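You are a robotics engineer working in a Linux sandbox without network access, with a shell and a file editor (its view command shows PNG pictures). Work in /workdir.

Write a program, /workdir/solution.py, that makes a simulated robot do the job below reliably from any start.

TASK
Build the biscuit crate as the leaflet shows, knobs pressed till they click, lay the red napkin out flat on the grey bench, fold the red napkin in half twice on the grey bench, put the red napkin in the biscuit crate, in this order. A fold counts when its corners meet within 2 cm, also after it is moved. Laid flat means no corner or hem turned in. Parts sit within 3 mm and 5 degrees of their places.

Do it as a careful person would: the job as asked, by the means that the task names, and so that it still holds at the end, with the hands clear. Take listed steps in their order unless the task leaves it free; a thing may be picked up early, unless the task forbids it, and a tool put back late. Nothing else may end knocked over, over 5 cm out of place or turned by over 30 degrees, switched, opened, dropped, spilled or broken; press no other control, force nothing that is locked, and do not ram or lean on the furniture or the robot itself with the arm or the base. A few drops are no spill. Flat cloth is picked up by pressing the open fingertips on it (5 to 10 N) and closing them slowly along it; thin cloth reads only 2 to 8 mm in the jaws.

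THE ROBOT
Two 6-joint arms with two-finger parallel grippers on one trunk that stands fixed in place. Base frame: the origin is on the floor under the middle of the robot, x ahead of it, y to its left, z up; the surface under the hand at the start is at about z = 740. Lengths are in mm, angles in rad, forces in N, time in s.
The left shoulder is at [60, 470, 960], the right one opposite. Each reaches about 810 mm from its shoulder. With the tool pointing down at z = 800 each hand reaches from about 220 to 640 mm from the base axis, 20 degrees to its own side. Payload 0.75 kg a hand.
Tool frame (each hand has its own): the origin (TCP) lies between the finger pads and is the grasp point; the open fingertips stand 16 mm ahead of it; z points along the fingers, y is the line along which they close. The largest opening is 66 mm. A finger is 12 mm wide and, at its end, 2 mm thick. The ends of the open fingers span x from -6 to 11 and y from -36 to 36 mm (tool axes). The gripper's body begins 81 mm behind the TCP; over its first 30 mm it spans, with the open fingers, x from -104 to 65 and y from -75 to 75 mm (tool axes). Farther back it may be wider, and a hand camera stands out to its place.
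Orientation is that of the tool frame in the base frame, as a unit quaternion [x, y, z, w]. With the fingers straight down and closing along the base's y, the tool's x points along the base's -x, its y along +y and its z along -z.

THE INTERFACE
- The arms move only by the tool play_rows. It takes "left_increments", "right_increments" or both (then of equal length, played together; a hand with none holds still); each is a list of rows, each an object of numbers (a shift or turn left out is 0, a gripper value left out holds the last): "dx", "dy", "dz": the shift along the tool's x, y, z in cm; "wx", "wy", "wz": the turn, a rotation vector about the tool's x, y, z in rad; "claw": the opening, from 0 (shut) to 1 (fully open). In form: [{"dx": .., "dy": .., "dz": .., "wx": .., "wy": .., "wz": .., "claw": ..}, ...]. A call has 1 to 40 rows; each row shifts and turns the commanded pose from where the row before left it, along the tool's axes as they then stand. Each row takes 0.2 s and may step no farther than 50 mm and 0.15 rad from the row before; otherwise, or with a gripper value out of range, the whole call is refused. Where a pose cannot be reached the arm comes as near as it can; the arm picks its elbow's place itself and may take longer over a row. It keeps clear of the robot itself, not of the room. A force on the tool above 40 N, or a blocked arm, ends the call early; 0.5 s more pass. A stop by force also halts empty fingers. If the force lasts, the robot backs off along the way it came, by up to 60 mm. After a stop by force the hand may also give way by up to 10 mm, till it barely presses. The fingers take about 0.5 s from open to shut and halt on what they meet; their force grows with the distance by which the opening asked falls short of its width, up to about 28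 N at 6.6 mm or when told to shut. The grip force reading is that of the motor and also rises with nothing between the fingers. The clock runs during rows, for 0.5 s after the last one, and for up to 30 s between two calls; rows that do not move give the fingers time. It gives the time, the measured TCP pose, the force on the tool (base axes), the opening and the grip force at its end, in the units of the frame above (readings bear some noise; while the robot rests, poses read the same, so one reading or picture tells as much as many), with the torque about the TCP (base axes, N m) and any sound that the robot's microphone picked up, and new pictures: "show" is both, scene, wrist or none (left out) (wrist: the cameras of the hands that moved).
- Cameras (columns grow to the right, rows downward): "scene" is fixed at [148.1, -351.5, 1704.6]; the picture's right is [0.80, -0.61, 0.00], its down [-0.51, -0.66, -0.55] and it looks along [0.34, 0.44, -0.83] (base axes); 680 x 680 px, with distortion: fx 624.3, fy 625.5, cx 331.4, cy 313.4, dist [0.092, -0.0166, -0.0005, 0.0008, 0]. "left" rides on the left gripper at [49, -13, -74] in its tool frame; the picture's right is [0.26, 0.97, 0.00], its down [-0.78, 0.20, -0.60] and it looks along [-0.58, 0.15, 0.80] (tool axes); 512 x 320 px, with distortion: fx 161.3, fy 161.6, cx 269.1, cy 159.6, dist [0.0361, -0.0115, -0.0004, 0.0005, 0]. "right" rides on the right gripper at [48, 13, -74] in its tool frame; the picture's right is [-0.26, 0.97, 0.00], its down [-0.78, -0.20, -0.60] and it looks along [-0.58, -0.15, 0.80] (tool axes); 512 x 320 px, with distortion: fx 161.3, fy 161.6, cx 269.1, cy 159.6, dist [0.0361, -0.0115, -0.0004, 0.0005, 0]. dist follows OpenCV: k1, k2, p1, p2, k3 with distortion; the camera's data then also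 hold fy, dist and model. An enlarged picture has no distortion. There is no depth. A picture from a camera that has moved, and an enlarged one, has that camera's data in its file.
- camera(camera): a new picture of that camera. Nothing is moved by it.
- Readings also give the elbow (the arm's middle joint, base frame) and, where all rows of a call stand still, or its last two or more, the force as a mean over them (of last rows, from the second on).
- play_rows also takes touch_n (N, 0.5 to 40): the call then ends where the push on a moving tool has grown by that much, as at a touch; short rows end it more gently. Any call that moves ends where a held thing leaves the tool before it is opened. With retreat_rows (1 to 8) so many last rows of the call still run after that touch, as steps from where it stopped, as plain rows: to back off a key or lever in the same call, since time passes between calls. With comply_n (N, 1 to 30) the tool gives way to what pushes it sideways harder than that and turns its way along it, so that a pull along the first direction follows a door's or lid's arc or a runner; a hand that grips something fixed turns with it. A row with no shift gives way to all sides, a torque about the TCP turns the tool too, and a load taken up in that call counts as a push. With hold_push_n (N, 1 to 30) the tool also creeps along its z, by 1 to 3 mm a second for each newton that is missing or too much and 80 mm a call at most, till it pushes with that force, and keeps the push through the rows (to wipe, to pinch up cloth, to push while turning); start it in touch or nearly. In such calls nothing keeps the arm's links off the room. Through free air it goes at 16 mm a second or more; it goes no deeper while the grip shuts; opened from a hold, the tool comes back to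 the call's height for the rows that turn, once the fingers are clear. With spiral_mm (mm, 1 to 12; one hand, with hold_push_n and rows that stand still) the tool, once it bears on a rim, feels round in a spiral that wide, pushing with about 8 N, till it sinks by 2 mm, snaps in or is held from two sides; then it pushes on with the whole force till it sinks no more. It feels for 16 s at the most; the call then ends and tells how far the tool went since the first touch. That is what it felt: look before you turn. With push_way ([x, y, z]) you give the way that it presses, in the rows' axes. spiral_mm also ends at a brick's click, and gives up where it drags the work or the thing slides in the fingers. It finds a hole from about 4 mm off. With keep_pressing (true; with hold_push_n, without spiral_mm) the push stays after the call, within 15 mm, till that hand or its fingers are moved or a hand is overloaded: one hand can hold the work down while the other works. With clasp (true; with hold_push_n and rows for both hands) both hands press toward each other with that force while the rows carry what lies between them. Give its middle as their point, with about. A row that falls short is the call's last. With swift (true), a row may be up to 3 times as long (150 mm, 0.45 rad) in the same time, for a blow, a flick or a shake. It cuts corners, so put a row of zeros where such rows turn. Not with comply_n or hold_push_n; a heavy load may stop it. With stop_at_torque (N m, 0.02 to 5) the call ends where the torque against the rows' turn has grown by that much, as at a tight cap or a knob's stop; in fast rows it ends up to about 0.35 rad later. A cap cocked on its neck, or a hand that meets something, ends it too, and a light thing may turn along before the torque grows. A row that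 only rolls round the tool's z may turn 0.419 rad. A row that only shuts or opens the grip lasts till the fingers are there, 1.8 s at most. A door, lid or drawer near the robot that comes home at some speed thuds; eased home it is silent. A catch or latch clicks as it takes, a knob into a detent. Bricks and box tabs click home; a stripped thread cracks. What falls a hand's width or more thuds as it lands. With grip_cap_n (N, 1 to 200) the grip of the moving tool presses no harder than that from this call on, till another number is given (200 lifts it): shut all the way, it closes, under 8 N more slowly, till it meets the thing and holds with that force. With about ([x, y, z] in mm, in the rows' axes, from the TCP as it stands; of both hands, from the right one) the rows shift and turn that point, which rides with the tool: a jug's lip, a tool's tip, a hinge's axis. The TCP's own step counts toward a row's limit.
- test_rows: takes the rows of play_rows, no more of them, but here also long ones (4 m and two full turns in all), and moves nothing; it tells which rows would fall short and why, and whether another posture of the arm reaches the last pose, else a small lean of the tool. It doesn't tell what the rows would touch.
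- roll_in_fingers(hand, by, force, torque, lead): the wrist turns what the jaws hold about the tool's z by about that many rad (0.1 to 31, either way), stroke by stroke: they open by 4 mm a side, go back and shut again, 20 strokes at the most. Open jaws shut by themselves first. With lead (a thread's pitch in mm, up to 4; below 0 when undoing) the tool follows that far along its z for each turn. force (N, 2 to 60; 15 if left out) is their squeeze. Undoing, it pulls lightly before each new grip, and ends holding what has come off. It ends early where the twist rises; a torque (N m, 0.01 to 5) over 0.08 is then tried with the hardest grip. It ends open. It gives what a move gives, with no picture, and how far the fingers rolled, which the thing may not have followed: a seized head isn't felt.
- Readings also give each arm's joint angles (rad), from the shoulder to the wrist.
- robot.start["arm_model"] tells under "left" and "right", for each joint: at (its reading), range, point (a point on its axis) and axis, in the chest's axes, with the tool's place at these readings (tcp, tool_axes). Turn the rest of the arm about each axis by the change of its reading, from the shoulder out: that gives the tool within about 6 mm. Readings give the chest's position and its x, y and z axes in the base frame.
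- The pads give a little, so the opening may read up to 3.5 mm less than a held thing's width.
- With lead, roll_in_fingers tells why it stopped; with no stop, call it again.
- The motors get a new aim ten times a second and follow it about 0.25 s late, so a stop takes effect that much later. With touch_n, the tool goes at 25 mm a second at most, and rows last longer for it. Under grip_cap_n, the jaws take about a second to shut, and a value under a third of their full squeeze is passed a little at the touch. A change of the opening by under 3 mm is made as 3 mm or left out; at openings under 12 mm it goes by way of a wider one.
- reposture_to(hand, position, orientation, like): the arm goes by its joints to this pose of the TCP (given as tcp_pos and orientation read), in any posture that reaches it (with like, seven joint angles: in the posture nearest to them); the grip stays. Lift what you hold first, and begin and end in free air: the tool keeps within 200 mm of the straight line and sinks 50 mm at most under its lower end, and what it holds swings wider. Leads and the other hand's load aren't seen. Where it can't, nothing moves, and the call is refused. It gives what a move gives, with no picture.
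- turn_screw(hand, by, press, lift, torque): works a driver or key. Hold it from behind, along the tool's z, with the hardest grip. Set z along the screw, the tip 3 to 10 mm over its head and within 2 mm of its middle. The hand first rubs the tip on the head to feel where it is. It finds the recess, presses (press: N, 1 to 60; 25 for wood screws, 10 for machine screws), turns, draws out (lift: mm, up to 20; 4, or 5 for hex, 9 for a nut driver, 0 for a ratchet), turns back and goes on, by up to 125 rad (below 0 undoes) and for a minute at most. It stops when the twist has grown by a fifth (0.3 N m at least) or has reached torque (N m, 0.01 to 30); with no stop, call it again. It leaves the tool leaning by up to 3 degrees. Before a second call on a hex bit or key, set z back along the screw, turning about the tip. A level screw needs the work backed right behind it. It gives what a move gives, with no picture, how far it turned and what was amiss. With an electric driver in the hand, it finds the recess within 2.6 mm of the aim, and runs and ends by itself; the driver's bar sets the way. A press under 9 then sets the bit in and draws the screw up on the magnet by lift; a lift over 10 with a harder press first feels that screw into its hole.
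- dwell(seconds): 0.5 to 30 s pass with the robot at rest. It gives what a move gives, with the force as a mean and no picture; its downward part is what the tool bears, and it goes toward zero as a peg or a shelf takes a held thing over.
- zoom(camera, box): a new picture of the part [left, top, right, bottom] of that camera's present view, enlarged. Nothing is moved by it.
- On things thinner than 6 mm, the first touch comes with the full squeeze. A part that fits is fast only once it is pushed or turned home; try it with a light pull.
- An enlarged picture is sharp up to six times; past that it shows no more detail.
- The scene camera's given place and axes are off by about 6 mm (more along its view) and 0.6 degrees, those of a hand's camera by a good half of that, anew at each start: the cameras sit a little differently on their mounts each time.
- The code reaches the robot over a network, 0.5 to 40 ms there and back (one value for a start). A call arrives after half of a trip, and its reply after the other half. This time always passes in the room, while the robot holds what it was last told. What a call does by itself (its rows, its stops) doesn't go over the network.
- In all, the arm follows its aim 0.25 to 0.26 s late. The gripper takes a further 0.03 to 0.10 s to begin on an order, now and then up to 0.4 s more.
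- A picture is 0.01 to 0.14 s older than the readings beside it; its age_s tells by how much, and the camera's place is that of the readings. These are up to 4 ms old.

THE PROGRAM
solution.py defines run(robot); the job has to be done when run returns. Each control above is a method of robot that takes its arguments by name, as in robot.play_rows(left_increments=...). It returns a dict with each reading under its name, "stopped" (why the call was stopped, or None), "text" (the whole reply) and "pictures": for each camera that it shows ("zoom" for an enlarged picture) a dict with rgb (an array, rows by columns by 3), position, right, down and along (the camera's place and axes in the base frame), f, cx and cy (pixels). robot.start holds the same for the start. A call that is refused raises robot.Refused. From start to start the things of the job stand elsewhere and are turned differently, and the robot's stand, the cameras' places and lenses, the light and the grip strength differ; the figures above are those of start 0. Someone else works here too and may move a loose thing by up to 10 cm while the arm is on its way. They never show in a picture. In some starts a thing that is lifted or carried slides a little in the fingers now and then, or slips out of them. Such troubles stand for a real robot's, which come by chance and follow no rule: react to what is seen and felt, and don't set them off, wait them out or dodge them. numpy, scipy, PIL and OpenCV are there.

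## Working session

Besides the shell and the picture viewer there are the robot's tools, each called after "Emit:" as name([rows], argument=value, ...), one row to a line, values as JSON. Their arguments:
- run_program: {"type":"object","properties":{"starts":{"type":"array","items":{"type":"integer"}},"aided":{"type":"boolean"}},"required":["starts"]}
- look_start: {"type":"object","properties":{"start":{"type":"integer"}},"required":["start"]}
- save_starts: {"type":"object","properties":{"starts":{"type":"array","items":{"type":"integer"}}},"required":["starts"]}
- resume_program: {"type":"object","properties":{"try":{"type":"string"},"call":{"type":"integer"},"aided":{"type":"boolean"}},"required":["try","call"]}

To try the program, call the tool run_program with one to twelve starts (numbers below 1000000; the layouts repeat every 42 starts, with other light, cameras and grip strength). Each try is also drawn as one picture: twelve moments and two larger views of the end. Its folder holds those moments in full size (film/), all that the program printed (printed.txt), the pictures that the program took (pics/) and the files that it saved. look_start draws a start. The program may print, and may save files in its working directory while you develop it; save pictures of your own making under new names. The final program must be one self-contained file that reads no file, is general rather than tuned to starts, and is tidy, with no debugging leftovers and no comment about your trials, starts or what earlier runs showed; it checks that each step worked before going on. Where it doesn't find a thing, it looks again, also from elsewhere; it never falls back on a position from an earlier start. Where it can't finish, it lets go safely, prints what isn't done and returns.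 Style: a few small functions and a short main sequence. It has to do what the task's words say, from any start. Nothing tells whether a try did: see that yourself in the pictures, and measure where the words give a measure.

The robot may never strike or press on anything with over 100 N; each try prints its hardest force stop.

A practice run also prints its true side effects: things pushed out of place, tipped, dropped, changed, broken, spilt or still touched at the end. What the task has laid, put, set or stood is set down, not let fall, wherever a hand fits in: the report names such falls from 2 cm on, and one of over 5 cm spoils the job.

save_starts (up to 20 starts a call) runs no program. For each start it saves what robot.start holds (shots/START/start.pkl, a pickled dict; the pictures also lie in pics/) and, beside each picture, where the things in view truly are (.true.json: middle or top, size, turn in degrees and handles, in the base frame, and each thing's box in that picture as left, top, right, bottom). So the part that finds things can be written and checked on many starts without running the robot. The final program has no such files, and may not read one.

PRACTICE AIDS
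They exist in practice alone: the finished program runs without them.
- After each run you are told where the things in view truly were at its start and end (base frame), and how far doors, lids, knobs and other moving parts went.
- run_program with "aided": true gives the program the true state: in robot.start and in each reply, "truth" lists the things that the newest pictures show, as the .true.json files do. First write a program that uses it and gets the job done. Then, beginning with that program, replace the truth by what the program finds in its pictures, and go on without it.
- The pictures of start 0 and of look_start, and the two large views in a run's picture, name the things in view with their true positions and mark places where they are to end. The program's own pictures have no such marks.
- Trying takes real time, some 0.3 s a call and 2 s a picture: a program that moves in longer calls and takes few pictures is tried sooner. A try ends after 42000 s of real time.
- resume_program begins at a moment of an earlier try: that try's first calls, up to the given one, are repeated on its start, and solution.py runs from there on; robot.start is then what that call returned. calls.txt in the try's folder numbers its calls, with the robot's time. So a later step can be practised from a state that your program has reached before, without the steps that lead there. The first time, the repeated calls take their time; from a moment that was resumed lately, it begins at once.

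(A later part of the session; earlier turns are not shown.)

```bash
cd /workdir; cat lib/n_flat.py lib/o_fold.py; cat lib/dev.py
```

```text
# ---------------------------------------------------------------- laying the napkin flat

NEAR_HEM = 295.0                         # the napkin is laid out from here
SPAN = SIDE - 2 * DEPTH + 1              # how far apart the hands are when they hold the two ends of a hem
DIAGONALS = np.array([[-1, -1, 0], [1, -1, 0], [1, 1, 0], [-1, 1, 0]])
FLAT_AT = [NEAR_HEM + SIDE / 2, 0, BENCH + 1] + SIDE / 2 * DIAGONALS      # where its corners belong


def by_corner(T):
    """The places on a corner's two hems where it can be taken, each with the heading into the cloth."""
    return [(apply(T, (DEPTH - 1) * hem), heading(T[:3, :3] @ inward)) for hem, inward in ((X, Y), (Y, X))]


def hardship(cell, arm, hem):
    return footing(cell, arm, hem[0] + (DEPTH / 2 - 7) * level(hem[1]), hem[1], DEPTH + 16)[0]


def take_best(cell, offers, depth=DEPTH):
    """Of offers (cost, arm, place on the napkin's edge), takes the one that is easiest. Gives the arm, or None."""
    offers = sorted(((cost + cell.chance.uniform(0, 0.7) + 5 * sum(np.linalg.norm(hem[0] - spot) < 25 for spot in cell.missed), arm, hem)
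                     for cost, arm, hem in offers), key=lambda offer: offer[0])
    rated = [(cost + hardship(cell, arm, hem), arm, hem) for cost, arm, hem in offers[:24]]
    cost, arm, hem = min(rated, key=lambda offer: offer[0], default=(np.inf, None, None))
    log('take best', cost, arm and arm.side, hem)
    if cost < 9:
        taken = scoop(cell, {arm: hem}, depth) and got_hold(arm)
        cell.missed = [] if taken else cell.missed[-3:] + [hem[0]]
        return arm if taken else None


def corner_offers(corners, arms):
    return [(50 * max(differs - 0.13, 0), arm, hem) for differs, T, _ in corners for hem in by_corner(T) for arm in arms]


def rim_offers(look, arms, away_from):
    """Places on the napkin's outline: the cheapest are those on a hem, far from a given point."""
    rim = look.rim()
    far = np.array([np.linalg.norm(point - away_from) for point, _, _ in rim])
    return [(4.5 - 2 * hemlike + (far.max() - d) / 30, arm, (point, inward)) for (point, inward, hemlike), d in zip(rim, far) for arm in arms]


def hem_offers(look, corner, arm):
    """Places on the hems of an open corner, about a third of the way along."""
    for point, inward, hemlike in look.rim():
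        for hem, across in ((0, 1), (1, 0)):
            along, off = (point - corner[:3, 3]) @ corner[:3, [hem, across]]
            if hemlike > 0.6 and 72 < along < 150 and abs(off) < 0.25 * along and level(inward) @ corner[:3, across] > 0.88:
                yield abs(along - 115) / 25 + 6 * (1 - hemlike) + abs(off) / 12, arm, (point, inward)


def trail(arm, start, end, twist=0.0):
    """Lifts the napkin till it hangs free from one hand, and lowers it on a slope from one place to another,
    so that its lowest corner lies open behind."""
    start, end, now = np.r_[start, BENCH], np.r_[end, BENCH], stance_of(arm)
    x, y, facing = min(now[0], 590), now[1], now[5] + 90 * arm.inner
    stops = [x, max(y, -400), BENCH + 200], [x, max(y, -380), BENCH + 445], [x, max(y, min(start[1], -190)), BENCH + 445]
    stances = [holding(arm, stop, facing) for stop in stops]
    arm.inner, inward = -side_of(arm), heading(start - end) + twist
    glide({arm: stances + [holding(arm, start + 445 * Z, inward)]}, 22, 5)
    nap(arm.robot, 'hung')
    glide({arm: [holding(arm, start + k * (end - start) + up * Z, inward) for k, up in ((0.25, 385), (0.6, 270), (1, 120))]})


def put_aside(cell):
    """Sees to it that the napkin is out of the crate's way, at the far right of the bench."""
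    for _ in range(8):
        look = find_napkin(cell, (480, -270))
        nap(cell.robot, 'aside')
        log('in lane', np.sum(look.points[:, 0] < 535) * DOT ** 2, look.area)
        if np.sum(look.points[:, 0] < 535) * DOT ** 2 < 300:
            return
        arm = take_best(cell, corner_offers(look.corners(), [cell.right]) + rim_offers(look, [cell.right], look.points.mean(0)))
        if arm:
            trail(arm, (632, -215), (640, -410))
            let_go(arm)
    raise Failed("the napkin is in the crate's way")


def abreast(cell):
    """How each hand's inner finger has to point for the hands to stand side by side without twisting what they hold."""
    turned = wrap(90 - heading(stance_of(cell.left) - stance_of(cell.right)))
    return {arm: np.clip(stance_of(arm)[5] + turned + 44 * side_of(arm), -146, 146) - 44 * side_of(arm) + 90 * arm.inner for arm in cell.arms}


def carry(inwards, span, stops, **options):
    """Takes both hands, side by side, through stops (x, height), each with its inner finger toward its heading."""
    glide({arm: [holding(arm, [x, side_of(arm) * span / 2, BENCH + up], inward) for x, up in stops] for arm, inward in inwards.items()}, **options)


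def lay_out(cell, unsure=None):
    """Hangs the napkin from the two corners that the hands hold, and brushes it down onto the bench toward the robot.
    A hand that may have either hem of its corner is turned toward the other hand."""
    inwards = {arm: -75 * side_of(arm) if arm is unsure else inward for arm, inward in abreast(cell).items()}
    log('lay out', [round(wrap(v)) for v in inwards.values()])
    back_off(cell.arms, 110)
    carry(inwards, SPAN, ((470, 335), (605, 330)), step=22, rest=5)
    nap(cell.robot, 'hang2')
    carry(inwards, SPAN, ((535, 262), (462, 203), (378, 115), (335, 55), (NEAR_HEM + DEPTH + 2, 26)), step=12)
    let_go(*cell.arms)


def by_the_tail(cell, other):
    """With the hem beside the opposite corner in the other hand, the napkin hangs with a neighbouring corner lowest.
    Laid down, it shows that corner, and the other hand takes it. False if no corner lies open there."""
    back_off(cell.arms, 110)
    inwards = abreast(cell)
    carry(inwards, 296, ((400, 300), (275, 295)), step=20, rest=5)
    carry(inwards, 296, ((380, 230), (500, 130), (590, 30)))
    nap(cell.robot, 'tri')
    let_go(other)
    for _ in range(2):
        look = look_over(cell, other, (400, 0))
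        apex = look.points[np.argmin(look.points[:, 0])]
        near = [corner for corner in look.corners() if corner[1][0, 3] < min(apex[0] + 45, 440)]
        log('apex', apex, [(round(d, 2), T[:2, 3].round()) for d, T, _ in near])
        if take_best(cell, corner_offers(near, [other]) + (rim_offers(look, [other], apex + 400 * X) if apex[0] < 400 else [])):
            return True
    return False


def next_corner(cell, holder):
    """With one corner in a hand, trails the napkin over the bench and gets a neighbouring corner into the other hand.
    Where there is no way to one, it is trailed another way round, or the other hand takes over by the trailing end.
    Gives the hand that was first, or None."""
    twists = [0, 75, -75]
    for _ in range(9):
        other, side = next(arm for arm in cell.arms if arm is not holder), side_of(holder)
        park(other)
        trail(holder, (320, -150 * side), (575, 205 * side), twists.pop(0))
        nap(cell.robot, 'kite')
        look, head = look_over(cell, other, (420, -20 * side), 210), stance_of(holder)[:3] * [1, 1, 0] + BENCH * Z
        if look.area < 0.1 * SIDE ** 2 or np.linalg.norm(look.points - head, axis=1).min() > 130:
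            break
        tail = look.points[np.argmax((look.points - head) @ [-0.6, -0.8 * side, 0])]
        length, corners = np.linalg.norm(tail - head), [(c, np.linalg.norm(c[1][:3, 3] - head)) for c in look.corners()]
        flanks = [c for c, far in corners if c[0] < 0.165 and 170 < far < min(length - 70, 275)]
        hems = [offer for c, far in corners if far > length - 25 for offer in hem_offers(look, c[1], other)]
        log('KITE', length, tail, [(round(c[0], 2), round(far)) for c, far in corners], 'flanks', len(flanks), 'hems', len(hems))
        if length > 325 and take_best(cell, corner_offers(flanks, [other])):
            return holder
        if length > 325 and take_best(cell, hems):
            if by_the_tail(cell, other):
                return holder
            twists = [0]
        elif length <= 325 or not twists:
            offers = corner_offers([c for c, far in corners if far > 170], [other]) + rim_offers(look, [other], head + 100 * Z)
            if not any(take_best(cell, offers, cell.chance.uniform(22, DEPTH)) for _ in range(2)):
                break
            let_go(holder)
            holder, twists = other, [0, 75, -75]
    let_go(holder)


def take_hem(cell, corners):
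    """Takes two corners that lie open at the ends of one hem, one with each hand. False if that fails."""
    offers = []
    for (a, left, _), (b, right, _) in itertools.permutations(corners, 2):
        across = left[:3, 3] - right[:3, 3]
        if 265 < np.linalg.norm(across) < SIDE + 15 and across[1] > -40 and min(max(unit(across) @ T[:3, :2] * k) for T, k in ((left, -1), (right, 1))) > 0.87:
            holds = [min(((hardship(cell, arm, hem) + cell.chance.uniform(0, 1), hem) for hem in by_corner(T)), key=lambda hold: hold[0])
                     for arm, T in zip(cell.arms, (left, right))]
            offers.append((20 * (a + b - 0.2) + holds[0][0] + holds[1][0], [hem for _, hem in holds]))
    cost, hems = min(offers, key=lambda offer: offer[0], default=(np.inf, None))
    log('take hem', cost, hems, len(offers))
    return cost < 14 and scoop(cell, dict(zip(cell.arms, hems))) and got_hold(*cell.arms)


def stretch(cell, tips):
    """Draws two corners to their places with the fingertips: those with most slack between them, or else the leading ones."""
    shifts, pairs = FLAT_AT + 4 * DIAGONALS - tips, ([3, 0], [2, 1], [2, 0], [3, 1])
    slack = lambda pair: np.linalg.norm(np.subtract(*FLAT_AT[pair])) - np.linalg.norm(np.subtract(*tips[pair]))
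    pair = max(pairs, key=lambda pair: slack(pair) + cell.chance.uniform(0, 5))
    if slack(pair) < 7:
        pair = max(pairs[:2], key=lambda pair: np.sum((shifts * DIAGONALS)[pair]) + 0.5 * np.abs(shifts[pair, 1].sum()))
    routes = {}
    for arm, i in zip(cell.arms, pair):
        spot = tips[i] + 32 * unit(tips.mean(0) - tips[i]) + 2 * Z
        last = eased(arm, np.r_[spot + shifts[i], 0, 0, heading(spot - arm.shoulder)])
        routes[arm] = [moved(last, -shifts[i]), last]
    log('STRETCH', pair, [round(slack(p)) for p in pairs], shifts[:, :2].ravel())
    slide(routes)


def in_place(corners):
    """Whether the napkin lies square to the robot, with its near corners where the hands can take them."""
    near = corners[[0, 3]]
    return np.all(np.abs(near[:, 0] - NEAR_HEM - 7) < 25) and abs(near[:, 1].mean()) < 45


def shake_out(cell, look, tips):
    """Takes the napkin up by the two ends of a hem, as directly as it can, and lays it out anew."""
    box, corners, spread = look.box(), look.corners(), look.area / SIDE ** 2
    log('CORNERS', [(round(d, 2), T[:2, 3].round(), round(heading(T[:, 0])), n) for d, T, n in corners])
    corners += [(0.2, frame(tips[i], turn(Z, heading(box[(i + 1) % 4] - box[i]))), 0) for i in range(4)
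                if spread > 0.7 and np.linalg.norm(tips[i] - box[i]) < 32]
    if cell.chance.uniform() < (0.9 if spread > 0.58 else 0.5) and take_hem(cell, corners):
        return lay_out(cell)
    if spread > 0.7 and cell.chance.uniform() < 0.7:
        return
    holder = take_best(cell, corner_offers(corners, cell.arms) + rim_offers(look, cell.arms, look.points.mean(0)))
    holder = holder or pluck_up(cell, look)
    holder = holder and next_corner(cell, holder)
    if holder:
        lay_out(cell, holder)


def pluck_up(cell, look):
    """Pinches the napkin somewhere well inside its outline. Gives the arm, or None."""
    inside = MAP[cv2.erode(np.uint8(look.mask), disc(22)) > 0]
    spot = cell.chance.choice(inside if len(inside) else look.points)
    arm = cell.left if spot[1] > 0 else cell.right
    return arm if pluck(cell, arm, spot) and got_hold(arm) else None


def lay_flat(cell):
    """Works on the napkin, however it lies, till it is flat."""
    stretches, near = 0, (520, -150)
    while cell.has_time():
        look = find_napkin(cell, near)
        nap(cell.robot, 'round')
        box, tips, near = look.box(), look.tips(), look.points.mean(0)
        if lies_flat(look) and in_place(box):
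            return
        log('   tips', np.linalg.norm(tips - box, axis=1), 'off', np.abs(tips - FLAT_AT).max())
        if look.area > 0.8 * SIDE ** 2 and np.linalg.norm(tips - box, axis=1).max() < 40 and np.abs(tips - FLAT_AT).max() < 75 and stretches < 5:
            stretches += 1
            stretch(cell, tips)
        else:
            stretches, near = 0, FLAT_AT.mean(0)
            shake_out(cell, look, tips)
    raise Failed("the napkin is not laid flat")


# ---------------------------------------------------------------- folding the napkin and putting it in

STRIP_AT = frame([NEAR_HEM + SIDE / 2, 15, BENCH + 1], turn(Z, -90))     # x points from the crease to the hems
CRATE_ASIDE = frame([378, -402, BENCH], turn(Z, -3))


def neat(look, layers):
    """Whether the napkin lies as one rectangle of the size that so many layers make, with the squares of its top layer in their rows."""
    corners, places = look.box(), look.squares(0.42)
    excess = np.sort(np.linalg.norm(corners - np.roll(corners, 1, axis=0), axis=1)) - SIDE / np.array([2, 2, layers / 2, layers / 2])
    numbers, steps = grid_of(places)
    bends = places - numbers @ steps
    regular = len(np.unique(numbers[np.linalg.norm(bends - np.median(bends, axis=0), axis=1) < 9], axis=0))
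    log('NEAT', layers, excess, 'squares', len(places), 'regular', regular, np.sort(np.linalg.norm(bends - np.median(bends, axis=0), axis=1))[-6:])
    if ORACLE[0] is not None: return ORACLE[0] #D
    return regular >= 64 / layers - 2 and np.all(excess > -12) and np.all(excess < [14, 16, 20, 26])


def laid_corners(cell, layers):
    """The corners of the napkin, which has to lie flat or neatly folded."""
    look = find_napkin(cell, (450, 0), 290)
    gaps(cell.robot, 'laid%d' % layers, layers)
    if not (neat(look, layers) if layers > 1 else lies_flat(look)):
        raise Failed("the napkin is not neatly folded")
    return look.box()


def fold_over(cell, corners, layers):
    """Brings the napkin's near end over on to its far end. False if the hands get no hold."""
    left, right = cell.arms
    depth, insets, inners, leans = (DEPTH, (26, 26), (1, 1), (0, 0)) if layers == 1 else (48, (20, 28), (-1, 1), (-0.5, 0))
    inners, leans, across = dict(zip(cell.arms, inners)), dict(zip(cell.arms, leans)), unit(corners[3] - corners[0])
    spots = {left: corners[3] - insets[0] * across, right: corners[0] + insets[1] * across}
    if not scoop(cell, {arm: (spot, heading(across) - 90) for arm, spot in spots.items()}, depth, layers, inners, leans):
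        return False
    gaps(cell.robot, 'scooped')
    far_right, far_left = look_with(cell, None, corners[1:3].mean(0), 200).trued(corners)[1:3]
    across = unit(far_left - far_right)
    inward, radius = heading(across) - 90, SIDE / 2 - depth - 5
    log('far', far_right, far_left)
    ends = {right: far_right + (insets[1] + 1.5) * across}
    ends[left] = ends[right] + (np.linalg.norm(spots[left] - spots[right]) - 3) * across
    arc = [(SIDE / 2 + radius * np.cos(a), radius * np.sin(a)) for a in np.radians([35, 65, 92, 122, 148])] + [(depth + 18, 22 + layers), (depth + 6, 7 + layers)]
    glide({arm: [holding(arm, end - back * level(inward) + up * Z, inward, leans[arm] * level(inward)[:2]) for back, up in arc]
           for arm, end in ends.items()}, 12, 2)
    gaps(cell.robot, 'over')
    peek(cell.arms, 'over')
    roll_out(cell.arms, inward, 0.67 * depth)
    gaps(cell.robot, 'out')
    return True


def turn_strip(cell, corners):
    """Turns the once folded napkin on the bench till one of its ends is toward the robot and its hems are on the right."""
    sides = corners - np.roll(corners, 1, axis=0)
    start = frame(corners.mean(0), turn(Z, wrap(heading(max(sides, key=np.linalg.norm)) + 135, 180) - 45))
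    poses = [nudged(start, k * gap(start, STRIP_AT)) @ np.diag([1, 1 + 0.02 * k, 1, 1]) for k in np.linspace(0, 1, 10)]
    slide({arm: [eased(arm, np.r_[apply(T, spot)[:2], BENCH + 3, tipped(side_of(arm) * Y, 0.28), yaw + heading(T[:, 0])]) for T in poses]
           for arm, spot, yaw in ((cell.left, (0, 110, 0), 90), (cell.right, (-30, -120, 0), 45))})


def fold(cell, layers):
    for _ in range(5):
        corners = laid_corners(cell, layers)
        if layers == 2 and not (in_place(corners) and np.linalg.norm(corners[3] - corners[0]) < 0.7 * SIDE):
            turn_strip(cell, corners)
        elif fold_over(cell, corners, layers):
            return
    raise Failed("the napkin is not folded")


def take_folded(cell):
    """Takes the folded napkin by the place where its four corners meet, having drawn it to where the hand can stand upright there."""
    arm = cell.right
    for _ in range(5):
        corners = laid_corners(cell, 4)
        inward, by = heading(corners[3] - corners[1]), [490, -115, BENCH + 1] - corners[1]
        if np.linalg.norm(by) > 50:
            lead = max(corners, key=lambda corner: corner @ by)
            first = holding(arm, lead + 42 * unit(corners.mean(0) - lead) + 3 * Z, heading(lead - arm.shoulder) + 90 * arm.inner)
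            slide({arm: [first, eased(arm, moved(first, by))]})
        elif scoop(cell, {arm: (corners[1], inward)}, 54, 4, {arm: 1}, {arm: 0}):
            gaps(cell.robot, 'scooped')
            now = stance_of(arm)[:3]
            return glide({arm: [holding(arm, now + along * level(inward) + up * Z, inward) for along, up in ((25, 60), (110, 180), (120, 290))]}, 12)
    raise Failed("the folded napkin is not taken up")


def put_in(cell):
    """Lays the hanging napkin down from one corner of the crate toward the opposite one."""
    arm = cell.right

    def route(*stops):
        diagonal = cell.base.T @ frame(FLOOR * Z, turn(Z, 135))
        return {arm: [holding(arm, apply(diagonal, [along, 0, up]), heading(diagonal[:, 0])) for along, up in stops]}

    take_folded(cell)
    gaps(cell.robot, 'hang')
    glide(route((70, 320)))
    watch_from(cell, 100)
    find_crate(cell)
    glide(route((70, 320), (100, 215)), 10, 3)
    glide(route((100, 190), (62, 140), (15, 88), (-26, 44), (-44, 13)), 8, 2)
    gaps(cell.robot, 'laid', cam='left')
    peek([arm], 'laid', 90)
    roll_out([arm], heading(cell.base.T[:, 0]) - 45, 28, 24, 180)
    look = look_in_crate(cell)
    gaps(cell.robot, 'in', 4, 'right')
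    if not neat(look, 4):
        raise Failed("the napkin does not lie folded in the crate")


def look_in_crate(cell):
    return look_over(cell, cell.right, cell.base.T[:3, 3], 150, FLOOR + 3)


def take_out(cell):
    """Sees to it that the napkin is not in the crate."""
    for _ in range(6):
        back_off([cell.right], 180)
        look = look_in_crate(cell)
        inside = look.points[np.abs(apply(inv(cell.base.T), look.points)[:, :2]).max(1) < 110]
        if len(inside) * DOT ** 2 < 0.03 * SIDE ** 2:
            return
        spot = 0.6 * cell.base.T[:3, 3] + 0.4 * cell.chance.choice(inside)
        if pluck(cell, cell.right, spot, FLOOR + 2) and got_hold(cell.right):
            trail(cell.right, (320, 150), (500, -150))
            let_go(cell.right)


import time, pickle, os
np.set_printoptions(precision=1, suppress=True, linewidth=200)
LOG = open('log.txt', 'w')
CLOCK = [0.0, 0]; SEEN = {}
def log(*a):
    print('%4.0f #%d' % tuple(CLOCK), *['%.2f' % x if isinstance(x, float) else x for x in a], file=LOG); LOG.flush()
class Spy:
    def __init__(s, robot): s.r = robot; s.start = robot.start; s.Refused = robot.Refused
    def __getattr__(s, n):
        f = getattr(s.r, n)
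        def g(**k):
            CLOCK[1] += 1
            r = f(**k)
            if 'clock' in r: CLOCK[0] = r['clock']
            if P.get('jaws') and 'left_width' in r: log('      jaws', n, {a: b for a, b in k.items() if 'incr' not in a and n == 'play_rows'}, [np.round([row['claw'] * 66 for row in v if 'claw' in row][-2:], 1).tolist() for a, v in k.items() if 'incr' in a], r['left_width'], r['left_grasp_force'], '|', r['right_width'], r['right_grasp_force'])
            for name in {t['name'] for t in r.get('truth', [])}:
                for c in [np.array(t['centre']) for t in r['truth'] if t['name'] == name and 'centre' in t and 'napkin' not in name]:
                    old = SEEN.setdefault(name, [])
                    if all(np.linalg.norm(c - o) > 12 for o in old):
                        old.append(c)
                        if c[2] < 800 and CLOCK[1] > 8: log('   TRUTH', name, c)
            if r.get('stopped'): log('   STOP', n, r['stopped'][:150])
            for l in r.get('text', '').split('\n'):
                if 'sound' in l or 'hear' in l: log('   SOUND', l[:150])
            return r
        return g
def rep(a, tag=''):
    g = gap(a.goal, a.pose)
    log(tag, a.side[0], 'p', a.pose[:3, 3], 'err', g[:3], np.degrees(g[3:]), 'F', a.force, 'w', a.width)
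def truths(robot, cam='scene'):
    return robot.camera(camera=cam).get('truth', [])
def truth(robot, name, cam='scene'):
    return [t for t in truths(robot, cam) if t['name'] == name]
def true_frame(t,z=740,dyaw=90):
    return frame([*t['centre'][:2],z],turn(Z,t['yaw']+dyaw))
def deg(g): return np.r_[g[:3], np.degrees(g[3:])]
def draw(name, views, things, others=()):
    ims=[]
    for pic, eye in views:
        im = pic.rgb.copy()
        for t in things:
            pts,px,n,free=visible_edges(t,list(things)+[o for o in others if o not in things],pic,eye.T,False)
            for p,f in zip(px,free):
                x,y=p.astype(int); im[y:y+2,x:x+2]=(0,255,255) if f else (0,0,255)
        k=400/im.shape[0]
        ims.append(cv2.resize(im,None,fx=k,fy=k,interpolation=cv2.INTER_AREA if k<1 else cv2.INTER_CUBIC))
    cv2.imwrite('v%04d_%s.jpg' % (CLOCK[1], name), np.hstack(ims)[..., ::-1])
def checkpoint(cell, name):
    import copy
    r = cell.robot
    for o in (cell, cell.scene, *cell.arms, *[a.camera for a in cell.arms]): o.robot = None
    shapes = {id(globals()[n]): n for n in ('BASE', 'RAIL', 'RED', 'CREAM', 'GREEN', 'KNOB', 'RACK')}
    state = dict(call=CLOCK[1], scene_eye=cell.scene_eye, things=[(t.T, shapes[id(t.shape)], cell.built.get(t)) for t in cell.things],
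                 arms=[{k: v for k, v in a.__dict__.items() if k not in ('camera', 'robot', 'holding')} for a in cell.arms], start=r.start)
    for o in (cell, cell.scene, *cell.arms, *[a.camera for a in cell.arms]): o.robot = r
    pickle.dump(state, open('%s%d.pkl' % (name, CLOCK[1]), 'wb')); log('CHECKPOINT', name)
def restore(robot, path, call=None):
    state = pickle.load(open(path, 'rb')); now = robot.start
    robot.start = state['start']; CLOCK[1] = call or state['call']
    cell = Cell(robot); cell.scene_eye = state['scene_eye']
    for a, d in zip(cell.arms, state['arms']): a.__dict__.update(d)
    if call:
        now = robot.dwell(seconds=0.5)
        for a in cell.arms:
            a.read(now); a.goal, a.q, a.aim, a.at, a.trim = a.pose, a.joints, a.told(a.joints), a.joints, np.zeros(6)
    for T, n, place in state['things']:
        t = Guess(T, globals()[n]); cell.things.append(t)
        if place is not None: cell.built[t] = place
        if n == 'BASE': cell.base = t
        if n == 'RACK': cell.rack = t
    return cell
def draw_look(look, middle, half, name='look', marks=()):
    h = half * 1.15; n = 330 if half > 120 else 200
    xs = middle[0] + np.linspace(h, -h, n); ys = middle[1] + np.linspace(h, -h, n)
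    P = np.stack(np.broadcast_arrays(xs[:, None], ys[None, :], 741.), -1)
    im = cv2.remap(look.picture.rgb, (look.picture.project(P, look.eye) - 0.5).astype(np.float32), None, cv2.INTER_LINEAR)
    px = lambda p: (int((middle[1] + h - p[1]) * (n - 1) / (2 * h)), int((middle[0] + h - p[0]) * (n - 1) / (2 * h)))
    for T in marks:
        if np.ndim(T) == 1: cv2.circle(im, px(T), 3, (0, 0, 255), 1)
        else:
            for d in (X, Y): cv2.line(im, px(T[:3, 3]), px(apply(T, 30 * d)), (0, 0, 255), 1)
    cv2.imwrite(('v%04d_%s.jpg' if half > 120 or PEEK[0] else 'h%04d_%s.jpg') % (CLOCK[1], name), im[..., ::-1])
    p = look.picture
    if not marks: pickle.dump(dict(rgb=p.rgb, f=p.f, centre=p.centre, eye=look.eye, white=p.white, middle=middle, half=half), open('v%04d_%s.pkl' % (CLOCK[1], name), 'wb'))
def snap(arm, at, tag, half=55):
    pic = arm.camera.shoot(arm.camera.box_round(np.asarray(at) + block([-half, half], [-half, half], [0, 25]), arm.eye(arm.joints), 0))
    cv2.imwrite('p%04d_%s.jpg' % (CLOCK[1], tag), pic.rgb[..., ::-1])
ORACLE = [None]
def gaps(robot, tag, layers=0, cam='scene'):
    t = nap(robot, tag, cam); ORACLE[0] = None
    if t:
        C = np.array(t['own_corners'])
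        g = [round(float(np.linalg.norm(C[i] - C[j]))) for i, j in ((0, 1), (0, 2), (0, 3), (1, 2), (1, 3), (2, 3))]
        log('      gaps', tag, g)
        if layers > 1 and P.get('oracle'): ORACLE[0] = (sorted(g)[1] if layers == 2 else max(g)) <= P['oracle']
def nap(robot, tag='', cam='scene'):
    if 'truth' not in robot.start: return
    r = robot.camera(camera=cam)
    if tag in ('hang2', 'end') or tag[:1] == '!': cv2.imwrite('v%04d_s_%s.jpg' % (CLOCK[1], tag), np.asarray(r['pictures'][cam]['rgb'])[..., ::-1])
    for t in r.get('truth', []):
        if 'napkin' in t['name']:
            log('   NAP', tag, np.array(t['own_corners']).astype(int).tolist(), t['lies_open'], t['top_z']); return t
PEEK = [False]; P = {}
def peek(arms, tag, half=40):
    if PEEK[0]:
        for a in arms: snap(a, stance_of(a)[:3] - 8 * Z, tag + a.side[0], half); rep(a, '    ' + tag)
def next_params():
    import json
    todo = json.load(open('/workdir/tmp/params.json')); json.dump(todo[1:], open('/workdir/tmp/params.json', 'w'))
    P.update(todo[0]); log('PARAMS', todo[0])
def zoomed(cell, at, tag, half=200):
    pic = cell.scene.shoot(cell.scene.box_round(np.asarray(at) + block([-half, half], [-half, half], [0]), cell.scene_eye, 0))
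    cv2.imwrite('p%04d_%s.jpg' % (CLOCK[1], tag), pic.rgb[..., ::-1])
```

```bash
cd /workdir; for s in 0; do grep -n "== knob" runs/093_start$s/log.txt | head; awk '/== knob/{f=1} f' runs/093_start$s/log.txt | grep -vE "edges|errors" | cut -c1-190 | head -130; done
```

```text
134: 329 #355 == knob 4
147: 368 #379 == knob 4
165: 427 #423 == knob 3
185: 491 #469 == knob 2
194: 516 #490 == knob 2
214: 581 #540 == knob 1
223: 604 #561 == knob 1
232: 629 #582 == knob 1
241: 653 #603 == knob 1
250: 677 #624 == knob 1
 329 #355 == knob 4
 332 #359 spots [255.6 315.4 277.9 250.4 340.  327.1 294.2 435. ]
 339 #365 knob [255.6 315.4 756. ] [0.7, 0.29, 0.48, 0.55] [254.7 317.9 750.3] tilt 96.31 141.73
 339 #366 crate 0 0.72 [ 0.2  1.1 -0.1]
 339 #366 rise 1.26
 339 #366 plan 9.23
 339 #366 plan rest 0.86
 350 #370 pick 0.83 [-0.3 -0.4 -0.2] [-0.6 -0.2  3.3] tool [-0.1  0.1 -1. ] [-0.8  0.6  0.1]
 352 #371 at l p [255.2 316.5 760.8] err [ 0.6 -0.8  1. ] [-0.1  0.2 -0.2] F [ 2.5 -2.9  4.6] w 30.80
 354 #372 shut l p [255.2 316.9 760.5] err [ 0.6 -0.4  0.7] [-0.1  0.2 -0.1] F [ 0.7 -0.4  8.1] w 20.90
 356 #373    TRUTH red corner knob [263. 329. 770.]
 361 #376    TRUTH red corner knob [405. 399. 797.]
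 363 #377    TRUTH red corner knob [404. 399. 772.]
 368 #379 == knob 4
 371 #383 spots [277.9 250.3 340.1 327.1 294.1 435.1 399.  401.5]
 378 #389 knob [277.9 250.3 756. ] [0.98, 0.45, 0.26, 0.46] [278.1 253.3 748.9] tilt 82.72 79.05
 378 #390 crate 0 0.72 [ 0.1 -0.2 -0. ]
 378 #390 rise 1.85
 378 #390 plan 3.44
 389 #394 pick 0.94 [-0.  -0.6  0. ] [-0.6  0.   0.6] tool [-0.1 -0.6 -0.8] [-0.2 -0.8  0.6]
 392 #395 at l p [281.7 264.5 756.5] err [ 1.3 -0.1  0.2] [-0.1  0.1 -0. ] F [-5.8  1.8  5.4] w 30.80
 394 #396 shut l p [282.7 264.5 756.3] err [ 2.3 -0.1 -0. ] [-0.  -0.1 -0.2] F [-7.4  4.9  7.1] w 20.90
 395 #397    TRUTH red corner knob [290. 262. 771.]
 397 #398 seat [288.2 -41.3 806.6] tool [ 0.7 -0.2 -0.7] [-0.7  0.1 -0.7]
 402 #403   peg 0.80 [0.82, 0.86] moved [ 0.4  2.3 -2.7 -0.6 -0.4  0. ] off [-0.5  1.7 21.5] axis [0.2 0.7] err [-0.6 -0.5 -0.7] F [ 0.3 -2.1  3.4]
 405 #407   peg 0.75 [0.89, 0.91] moved [ 0.2  0.1 -0.6  0.7 -0.2 -0. ] off [-1.4 -0.9 15.7] axis [-0.1 -0.5] err [-1.5 -0.8  0.4] F [0.1 5.9 2.6]
 409 #410   peg 0.62 [0.97, 0.87] moved [ 0.5  0.1  0.4 -0.  -0.1 -0. ] off [-0.   0.4  1.7] axis [-0.3 -0.2] err [-0.6  0.2  0.2] F [0.6 0.9 3.3]
 413 #413 press plan 0.34 left [ 0.  -0.1 -1. ] [0.9 0.5 0. ]
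 417 #417   press look 0.65 [-0.6 -2.1  0. ]
 424 #421    SOUND heard: snap
 424 #421   lean 6 off [-0.3 -1.   2.1] F [-3.4  7.5 14.9] w 3.70
 427 #423 == knob 3
 431 #427 spots [340.  327.1 294.3 435.  399.  401.5]
 437 #433 knob [340.  327.1 756. ] [0.78, 0.39, 0.32, 0.41] [337.9 324.6 756.1] tilt 81.68 127.51
 437 #434 crate 0 0.69 [ 0.   0.1 -0. ]
 437 #434 rise 2.68
 437 #434 plan 3.76
 448 #438 pick 0.89 [ 0.1 -0.3  0.5] [-0.2 -0.1 -0.2] tool [ 0.4 -0.5 -0.8] [ 0.5 -0.6  0.6]
 450 #439 at l p [330.6 334.5 762.7] err [ 0.4  0.1 -0.5] [ 0.1 -0.1  0. ] F [-5.2  1.8  6.1] w 31.00
 452 #440 shut l p [331.3 333.9 763.1] err [ 1.  -0.5 -0.2] [-0.  -0.3  0.1] F [-6.  -0.3  4.7] w 20.90
 454 #441    TRUTH red corner knob [349. 336. 778.]
 455 #442 seat [524.8 182.1 806.6] tool [ 0.3 -0.6 -0.7] [-0.3  0.7 -0.7]
 462 #447   peg 0.81 [0.76, 0.92] moved [ 2.6  1.3  0.   0.1 -0.   0. ] off [ 1.4 -1.5 24.2] axis [-0.3 -0.2] err [-1.3 -2.8 -0.8] F [ 3.2 -0.8  3. ]
 465 #451   peg 0.78 [0.65, 0.93] moved [ 0.2  0.3 -0.   0.4 -0.5  0. ] off [ 0.3  0.2 16.3] axis [-0.6 -0.4] err [ 0.1 -0.1  0.3] F [ 1.3 -0.9  5. ]
 469 #454   peg 0.75 [0.95, 0.93] moved [ 0.1 -0.  -0.   0.5 -0.6 -0. ] off [0.2 0.8 3. ] axis [-0.5 -0.6] err [0.1 0.8 2. ] F [ 3.6 -2.   4.4]
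 472 #457 press plan 0.27 left [ 0.1 -0.  -1. ] [0.5 0.9 0. ]
 477 #461   press look 0.84 [-2.5 -0.4  0. ]
 483 #465   lean 6 off [0.4 0.6 0.6] F [-6.6  4.7 14.4] w 3.70
 485 #466   lean 10 off [0.5 1.  0.4] F [ 4.8 -2.8 20.4] w 3.70
 486 #467    SOUND heard: snap
 486 #467   lean 14 off [ 0.   0.9 -0.3] F [ 9.7 -5.7 28.8] w 3.70
 491 #469 == knob 2
 494 #473 spots [294.2 435.  399.  401.4]
 502 #480 knob [294.2 435.  756. ] [0.97, 0.54, 0.36, 0.45] [290.5 431.8 755.8] tilt 81.74 -153.94
 502 #481 crate 0 0.73 [0.1 0.1 0.1]
 502 #481 rise 2.99
 502 #481 plan 5.01
 511 #486 pick 0.96 [ 0.1 -0.3  0.8] [-0.1  0.2 -0.1] tool [ 0.5  0.2 -0.8] [0.7 0.4 0.6]
 512 #487 at l p [280.3 424.6 815.6] err [ 0.5 -1.7 51.4] [-0.5 -0.4 -0.2] F [ 1.4 -0.6  3.6] w 31.00
 514 #488 shut l p [279.2 425.2 814.2] err [-0.6 -1.  50. ] [-0.2 -0.1 -0.2] F [0.  1.6 2.4] w 0.00
 516 #490 == knob 2
 519 #494 spots [398.7 401.3 294.  434.9]
 526 #500 knob [398.7 401.3 756. ] [0.88, 0.35, 0.32, 0.22] [392.9 390.1 766.2] tilt 80.90 -176.00
 526 #501 crate 0 0.72 [-0. -0.  0.]
 526 #501 rise 4.00
 526 #501 plan 4.26
 534 #505 pick 0.90 [-0.4 -0.5  1.9] [0.1 0.3 0.5] tool [ 0.7  0.2 -0.7] [ 0.7 -0.1  0.7]
 537 #506 at l p [380.  387.9 774.6] err [ 0.5 -0.1  0.6] [ 0. -0. -0.] F [-3.9  3.4  6.5] w 30.80
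 539 #507 shut l p [380.8 387.6 775. ] err [ 1.4 -0.5  1. ] [ 0.1 -0.3  0.2] F [-2.8  3.4  5.6] w 20.90
 542 #509 seat [294.8 188.7 806.6] tool [ 0.6 -0.1 -0.8] [-0.8  0.2 -0.6]
 542 #510    REFUSED swing left [-0.5 -0.1  2.5  1.4  0.5  1.4] [-1.1 -0.   2.3  0.8  0.6 -1.6]
 549 #516   peg 0.63 [0.59, 0.8] moved [ 2.4  1.4 -0.3  0.3  3.4 -0. ] off [ 1.1 -0.6 26.3] axis [3.4 0.3] err [-1.3 -1.7  1.5] F [ 0.6 -1.5  4.3]
 553 #520   peg 0.72 [0.64, 0.83] moved [ 0.6  0.2 -0.5 -0.  -0.9  0. ] off [ 1.6  0.2 15.9] axis [-1.   0.1] err [ 0.9 -0.   0.4] F [ 0.8 -0.2  4.1]
 556 #523   peg 0.52 [0.8, 0.82] moved [-0.7  0.3  0.4  1.4  0.5  0. ] off [ 4.3 -0.9  9.6] axis [-0.3 -0.8] err [ 4.6 -0.8  8.1] F [ 1.3  1.5 13. ]
 562 #526   peg 0.63 [0.82, 0.86] moved [-0.1 -0.4  0.4 -0.8  0.2  0. ] off [ 0.4 -0.6  1.5] axis [0.3 0.6] err [ 0.5 -0.3  0.1] F [-1.  -1.2  4.3]
 566 #529 press plan 0.01 left [ 0.  0. -1.] [0.7 0.7 0. ]
 570 #533   press look 0.85 [-2.2 -1.5 -0. ]
 576 #537   lean 6 off [ 1.1 -1.4  1.5] F [ 1.2 -0.3 16.6] w 4.00
 578 #538    SOUND heard: snap
 578 #538   lean 10 off [ 0.8 -1.2  0.3] F [ 2.3  0.3 23.3] w 4.00
 581 #540 == knob 1
 583 #544 spots [294.  434.9]
 591 #551 knob [294.  434.9 756. ] [0.96, 0.51, 0.31, 0.42] [290.5 431.7 755.8] tilt 81.84 -153.88
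 591 #552 crate 0 0.68 [-0. -0.  0.]
 591 #552 rise 2.91
 591 #552 plan 5.15
 599 #557 pick 0.96 [ 0.2 -0.2  0.7] [-0.1  0.2 -0.1] tool [ 0.5  0.2 -0.8] [0.7 0.4 0.6]
 600 #558 at l p [279.9 424.1 814.9] err [-0.1 -2.1 50.8] [-0.5 -0.2 -0.2] F [-1.  -1.3  2.7] w 31.00
 601 #559 shut l p [279.9 424.7 814.1] err [-0.1 -1.5 50. ] [-0.3 -0.1 -0.3] F [-0.3 -0.5  2. ] w 0.00
 604 #561 == knob 1
 607 #565 spots [294.3 435.2]
 616 #572 knob [294.3 435.2 756. ] [0.97, 0.53, 0.36, 0.46] [290.7 431.8 755.8] tilt 81.81 -154.02
 616 #573 crate 0 0.69 [ 0. -0. -0.]
 616 #573 rise 2.96
 616 #573 plan 5.15
 624 #578 pick 0.94 [ 0.1 -0.3  0.6] [ 0. -0.  0.] tool [ 0.5  0.2 -0.8] [0.7 0.4 0.6]
 624 #579 at l p [281.9 424.2 815. ] err [ 1.9 -2.  51. ] [-0.6 -0.4 -0.3] F [ 0.7 -2.5  3.6] w 30.80
 626 #580 shut l p [280.6 424.9 814.4] err [ 0.5 -1.4 50.4] [-0.4 -0.2 -0.2] F [ 1.8 -0.4  2.2] w 0.00
 629 #582 == knob 1
 632 #586 spots [294.2 435.2]
 640 #593 knob [294.2 435.2 756. ] [0.95, 0.55, 0.32, 0.43] [290.7 431.6 755.6] tilt 81.66 -153.90
 640 #594 crate 0 0.69 [-0. -0. -0.]
 640 #594 rise 3.21
 640 #594 plan 5.12
 648 #599 pick 0.94 [-0.2  0.1  0.8] [-0.1  0.1 -0.2] tool [ 0.5  0.2 -0.8] [0.7 0.4 0.6]
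 648 #600 at l p [282.6 423.5 815.4] err [ 2.8 -3.  51.3] [-0.4 -0.3 -0.3] F [ 1.5 -3.6  3.1] w 31.00
 650 #601 shut l p [282.4 423.7 815.2] err [ 2.6 -2.8 51.2] [-0.4 -0.4 -0.3] F [ 1.7 -1.2  2.7] w 0.00
 653 #603 == knob 1
 656 #607 spots [294.  434.9]
 664 #614 knob [294.  434.9 756. ] [0.96, 0.54, 0.39, 0.42] [290.7 431.8 755.8] tilt 81.84 -153.99
 664 #615 crate 0 0.71 [-0. -0.  0.]
 664 #615 rise 2.98
 664 #615 plan 5.15
 672 #620 pick 0.97 [ 0.1 -0.   0.8] [-0.1  0.1  0.1] tool [ 0.5  0.2 -0.8] [0.7 0.4 0.6]
 672 #621 at l p [282.5 424.  815.3] err [ 2.4 -2.5 51.2] [-0.4 -0.3 -0.6] F [ 1.  -2.1  3.4] w 30.80
 674 #622 shut l p [281.9 424.1 814.6] err [ 1.8 -2.4 50.5] [-0.6 -0.2 -0. ] F [ 2.  -0.3  3.5] w 0.00
 677 #624 == knob 1
 680 #628 spots [294.3 435.2]
 688 #635 knob [294.3 435.2 756. ] [0.96, 0.53, 0.36, 0.45] [290.7 431.7 755.5] tilt 81.67 -153.94
 688 #636 crate 0 0.68 [ 0.  0. -0.]
 688 #636 rise 3.32
 688 #636 plan 5.13
 696 #641 pick 0.96 [ 0.1 -0.2  0.9] [-0.2  0.3 -0.1] tool [ 0.5  0.2 -0.8] [0.7 0.4 0.6]
 697 #642 at l p [281.  423.6 814.8] err [ 1.  -2.7 50.8] [-0.5 -0.3 -0.2] F [ 0.4 -3.   3.3] w 31.00
 698 #643 shut l p [280.7 423.9 814.6] err [ 0.7 -2.4 50.6] [-0.6 -0.5 -0.2] F [ 1.6 -1.7  3.3] w 0.00
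 701 #645 == knob 1
 704 #649 spots [294.2 435.2]
 712 #656 knob [294.2 435.2 756. ] [0.95, 0.52, 0.32, 0.45] [290.7 431.8 755.9] tilt 81.78 -153.95
 712 #657 crate 0 0.71 [-0. -0.  0.]
 712 #657 rise 2.89
```

```bash
cd /workdir; ls runs/093_start0 | grep -v "^[vh]0" | head -20; sed -n '484,489p' runs/093_start0/calls.txt | cut -c1-600; for s in 2 9 20 31 40 11; do echo "=== $s"; grep -n "== knob 1" runs/093_start$s/log.txt | head -3; awk '/== knob 1/{f++} f>=1 && f<=2' runs/093_start$s/log.txt | grep -vE "edges|errors|crate 0" | cut -c1-190 | head -40; done
```

```text
built1970.pkl
calls.txt
film
film.png
log.txt
pics
printed.txt
room1989.pkl
solution.py
v1000_knob.jpg
v1006_pick.jpg
v1021_knob.jpg
v1027_pick.jpg
v1042_knob.jpg
v1048_pick.jpg
v1063_knob.jpg
v1069_pick.jpg
v1084_knob.jpg
v1090_pick.jpg
v1105_knob.jpg
484 509.9 s play_rows
485 510.9 s dwell
486 510.9 s zoom
487 511.7 s play_rows
488 513.6 s play_rows
489 514.4 s play_rows
=== 2
220: 650 #564 == knob 1
229: 673 #583 == knob 1
238: 698 #602 == knob 1
 650 #564 == knob 1
 652 #568 spots [271.5 302.5]
 660 #574 knob [271.5 302.5 756. ] [0.89, 0.36, 0.49, 0.26] [272.2 307.8 749.1] tilt 80.72 116.45
 660 #575 rise 1.83
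 660 #575 plan 6.40
 668 #579 pick 0.82 [-0.4 -0.1 -0.1] [-0.7 -0.4  0.1] tool [ 0.3 -0.6 -0.8] [ 0.3 -0.7  0.6]
 668 #580 at l p [269.1 321.  819.2] err [ 3.5  0.5 61.3] [-0.1 -0.4  0.5] F [ 1.4 -0.5  3. ] w 30.80
 670 #581 shut l p [267.9 321.  818.8] err [ 2.4  0.6 60.9] [-0.  -0.4  0.1] F [0.2 0.7 3.9] w 0.00
 673 #583 == knob 1
 677 #587 spots [271.4 302.7]
 684 #593 knob [271.4 302.7 756. ] [0.93, 0.31, 0.5, 0.31] [272.2 307.7 748.8] tilt 80.81 116.36
 684 #594 rise 2.17
 684 #594 plan 6.39
 692 #598 pick 0.82 [-0.6  0.2  0.1] [-0.6 -0.4  0.3] tool [ 0.3 -0.6 -0.8] [ 0.3 -0.7  0.6]
 693 #599 at l p [267.5 319.3 820. ] err [ 2.1 -1.2 62.3] [-0.  -0.4  0.2] F [ 0.7 -2.   3.7] w 31.00
 695 #600 shut l p [267.2 318.9 820.1] err [ 1.8 -1.6 62.4] [-0.  -0.4  0.3] F [0.  1.7 1.9] w 0.00
=== 9
343:1146 #966 == knob 1
352:1170 #985 == knob 1
361:1192 #1004 == knob 1
1146 #966 == knob 1
1150 #970 spots [299.  342.4]
1157 #976 knob [299.  342.4 756. ] [0.83, 0.54, 0.19, 0.45] [299.7 341.  757.6] tilt 82.33 -151.25
1157 #977 rise 1.20
1157 #977 plan 5.29
1164 #981 pick 0.54 [-0.2  0.4 -0.4] [-0.   0.1  0.2] tool [ 0.6  0.2 -0.8] [0.6 0.5 0.6]
1165 #982 at l p [286.6 332.5 834.3] err [ 0.2 -2.9 68.8] [-0.6 -0.2 -0.2] F [ 1.9 -1.8  4.6] w 30.60
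1167 #983 shut l p [286.3 332.9 833.8] err [-0.1 -2.5 68.3] [-0.7 -0.1  0. ] F [ 1.5 -0.4  4.1] w 0.00
1170 #985 == knob 1
1173 #989 spots [298.7 342.5]
1180 #995 knob [298.7 342.5 756. ] [0.88, 0.51, 0.23, 0.4] [299.7 341.  757.5] tilt 82.35 -151.30
1180 #996 rise 1.25
1180 #996 plan 5.28
1187 #1000 pick 0.54 [-0.1  0.5 -0.4] [-0.   0.1  0.3] tool [ 0.6  0.2 -0.8] [0.6 0.5 0.6]
1188 #1001 at l p [287.3 331.3 834. ] err [ 0.8 -4.2 68.6] [-0.8 -0.2 -0.1] F [ 1.3 -4.1  2.1] w 30.80
1190 #1002 shut l p [287.2 331.7 833.7] err [ 0.7 -3.8 68.3] [-0.7  0.  -0. ] F [ 0.4 -2.3  2.4] w 0.00
=== 20
558:1461 #1224 == knob 1
568:1484 #1243 == knob 1
578:1509 #1262 == knob 1
1461 #1224 == knob 1
1464 #1228 spots [274.  339.5]
1471 #1234 knob [274.  339.5 756. ] [0.82, 0.33, 0.41, 0.41] [273.4 339.8 752. ] tilt 163.24 107.68
1471 #1235 rise 2.32
1471 #1235 plan inf
1471 #1235 plan rest 10.35
1478 #1239 pick 0.97 [-1.  -0.2  0.8] [0.4 1.4 0.4] tool [ 0.8 -0.  -0.6] [-0.6  0.3 -0.8]
1479 #1240 at l p [264.6 338.1 839.3] err [ 1.2 -1.9 80. ] [-0.4 -0.2  0. ] F [ 2.1 -1.   6.2] w 31.00
1481 #1241 shut l p [264.2 338.6 839.2] err [ 0.8 -1.4 79.8] [-0.4 -0.2  0. ] F [0.5 0.6 3.4] w 0.00
1484 #1243 == knob 1
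1488 #1247 spots [274.1 339.4]
1496 #1253 knob [274.1 339.4 756. ] [0.84, 0.32, 0.42, 0.41] [273.6 339.7 751.4] tilt 163.27 108.68
1496 #1254 rise 2.84
1496 #1254 plan inf
1496 #1254 plan rest 10.27
1503 #1258 pick 0.98 [-0.9 -0.3  1.1] [0.6 0.9 0.2] tool [ 0.8 -0.  -0.6] [-0.6  0.3 -0.8]
1504 #1259 at l p [264.5 338.5 839.6] err [ 0.9 -1.2 80.6] [-0.6 -0.  -0.2] F [ 0.5 -0.4  3.1] w 31.00
1506 #1260 shut l p [264.4 339.  839. ] err [ 0.8 -0.7 80. ] [-0.2 -0.1 -0.1] F [1.5 0.6 5.5] w 0.00
=== 31
189: 544 #498 == knob 1
198: 567 #517 == knob 1
207: 589 #536 == knob 1
 544 #498 == knob 1
 547 #502 spots [305.9 381.4]
 554 #508 knob [305.9 381.4 756. ] [0.9, 0.47, 0.25, 0.38] [303.3 378.2 755.8] tilt 82.89 -149.58
 554 #509 rise 3.01
 554 #509 plan 3.39
 561 #513 pick 0.99 [-0.2  0.1  0.5] [-0.1  0.1 -0.2] tool [ 0.6  0.3 -0.8] [0.7 0.4 0.7]
 562 #514 at l p [292.8 369.2 830.8] err [ 0.8 -2.6 68.1] [-0.5  0.1 -0. ] F [ 1.6 -1.9  5. ] w 30.80
 564 #515 shut l p [292.5 369.7 830.3] err [ 0.5 -2.1 67.6] [-0.5  0.   0.2] F [ 0.9 -1.4  5.2] w 0.00
 567 #517 == knob 1
 570 #521 spots [306.  381.5]
 577 #527 knob [306.  381.5 756. ] [0.9, 0.48, 0.28, 0.44] [303.4 378.2 755.7] tilt 82.65 -149.59
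 577 #528 rise 3.05
 577 #528 plan 3.37
 584 #532 pick 0.91 [-0.1 -0.1  0.4] [ 0.1 -0.2 -0.1] tool [ 0.6  0.3 -0.8] [0.7 0.4 0.7]
 584 #533 at l p [292.5 369.  830.4] err [ 0.2 -2.6 67.8] [-0.7 -0.2 -0.2] F [-0.2 -1.   3.9] w 30.80
 586 #534 shut l p [291.9 369.4 829.6] err [-0.4 -2.1 67. ] [-0.6 -0.2 -0.1] F [ 1.1 -1.   3.7] w 0.00
=== 40
537:1565 #1394 == knob 1
546:1588 #1413 == knob 1
555:1612 #1432 == knob 1
1565 #1394 == knob 1
1568 #1398 spots [277.6 352.7]
1575 #1404 knob [277.6 352.7 756. ] [0.69, 0.32, 0.32, 0.56] [278.2 357.5 749. ] tilt 98.96 132.70
1575 #1405 rise 2.81
1575 #1405 plan 7.77
1583 #1409 pick 0.50 [-0.2 -0.1 -0.1] [-0.3 -0.5 -0.9] tool [ 0.3 -0.5 -0.8] [ 0.6 -0.6  0.5]
1584 #1410 at l p [272.  368.4 861.4] err [  1.    1.3 106.1] [-0.  -0.5  0.2] F [2.7 2.3 3.9] w 30.80
1585 #1411 shut l p [271.8 368.4 861.2] err [  0.8   1.3 105.9] [-0.  -0.5  0.2] F [-0.6 -0.2  2.6] w 0.00
1588 #1413 == knob 1
1592 #1417 spots [277.5 353. ]
1600 #1423 knob [277.5 353.  756. ] [0.68, 0.34, 0.34, 0.54] [278.3 357.5 748.4] tilt 98.71 132.55
1600 #1424 rise 3.35
1600 #1424 plan 7.73
1607 #1428 pick 0.51 [-0.2 -0.  -0.1] [-0.4 -0.5 -0.8] tool [ 0.2 -0.5 -0.8] [ 0.6 -0.6  0.5]
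1608 #1429 at l p [272.7 367.6 860.4] err [  1.6   0.5 105.6] [ 0.1 -0.3 -0. ] F [ 2.3 -0.1  4. ] w 31.00
1609 #1430 shut l p [272.7 367.8 860.1] err [  1.6   0.6 105.3] [ 0.  -0.2  0.2] F [2.2 2.4 3. ] w 0.00
=== 11
217: 607 #560 == knob 1
219: 609 #564 == knob 1
221: 611 #568 == knob 1
 607 #560 == knob 1
 609 #564 spots None
 609 #564 == knob 1
 611 #568 spots None
```

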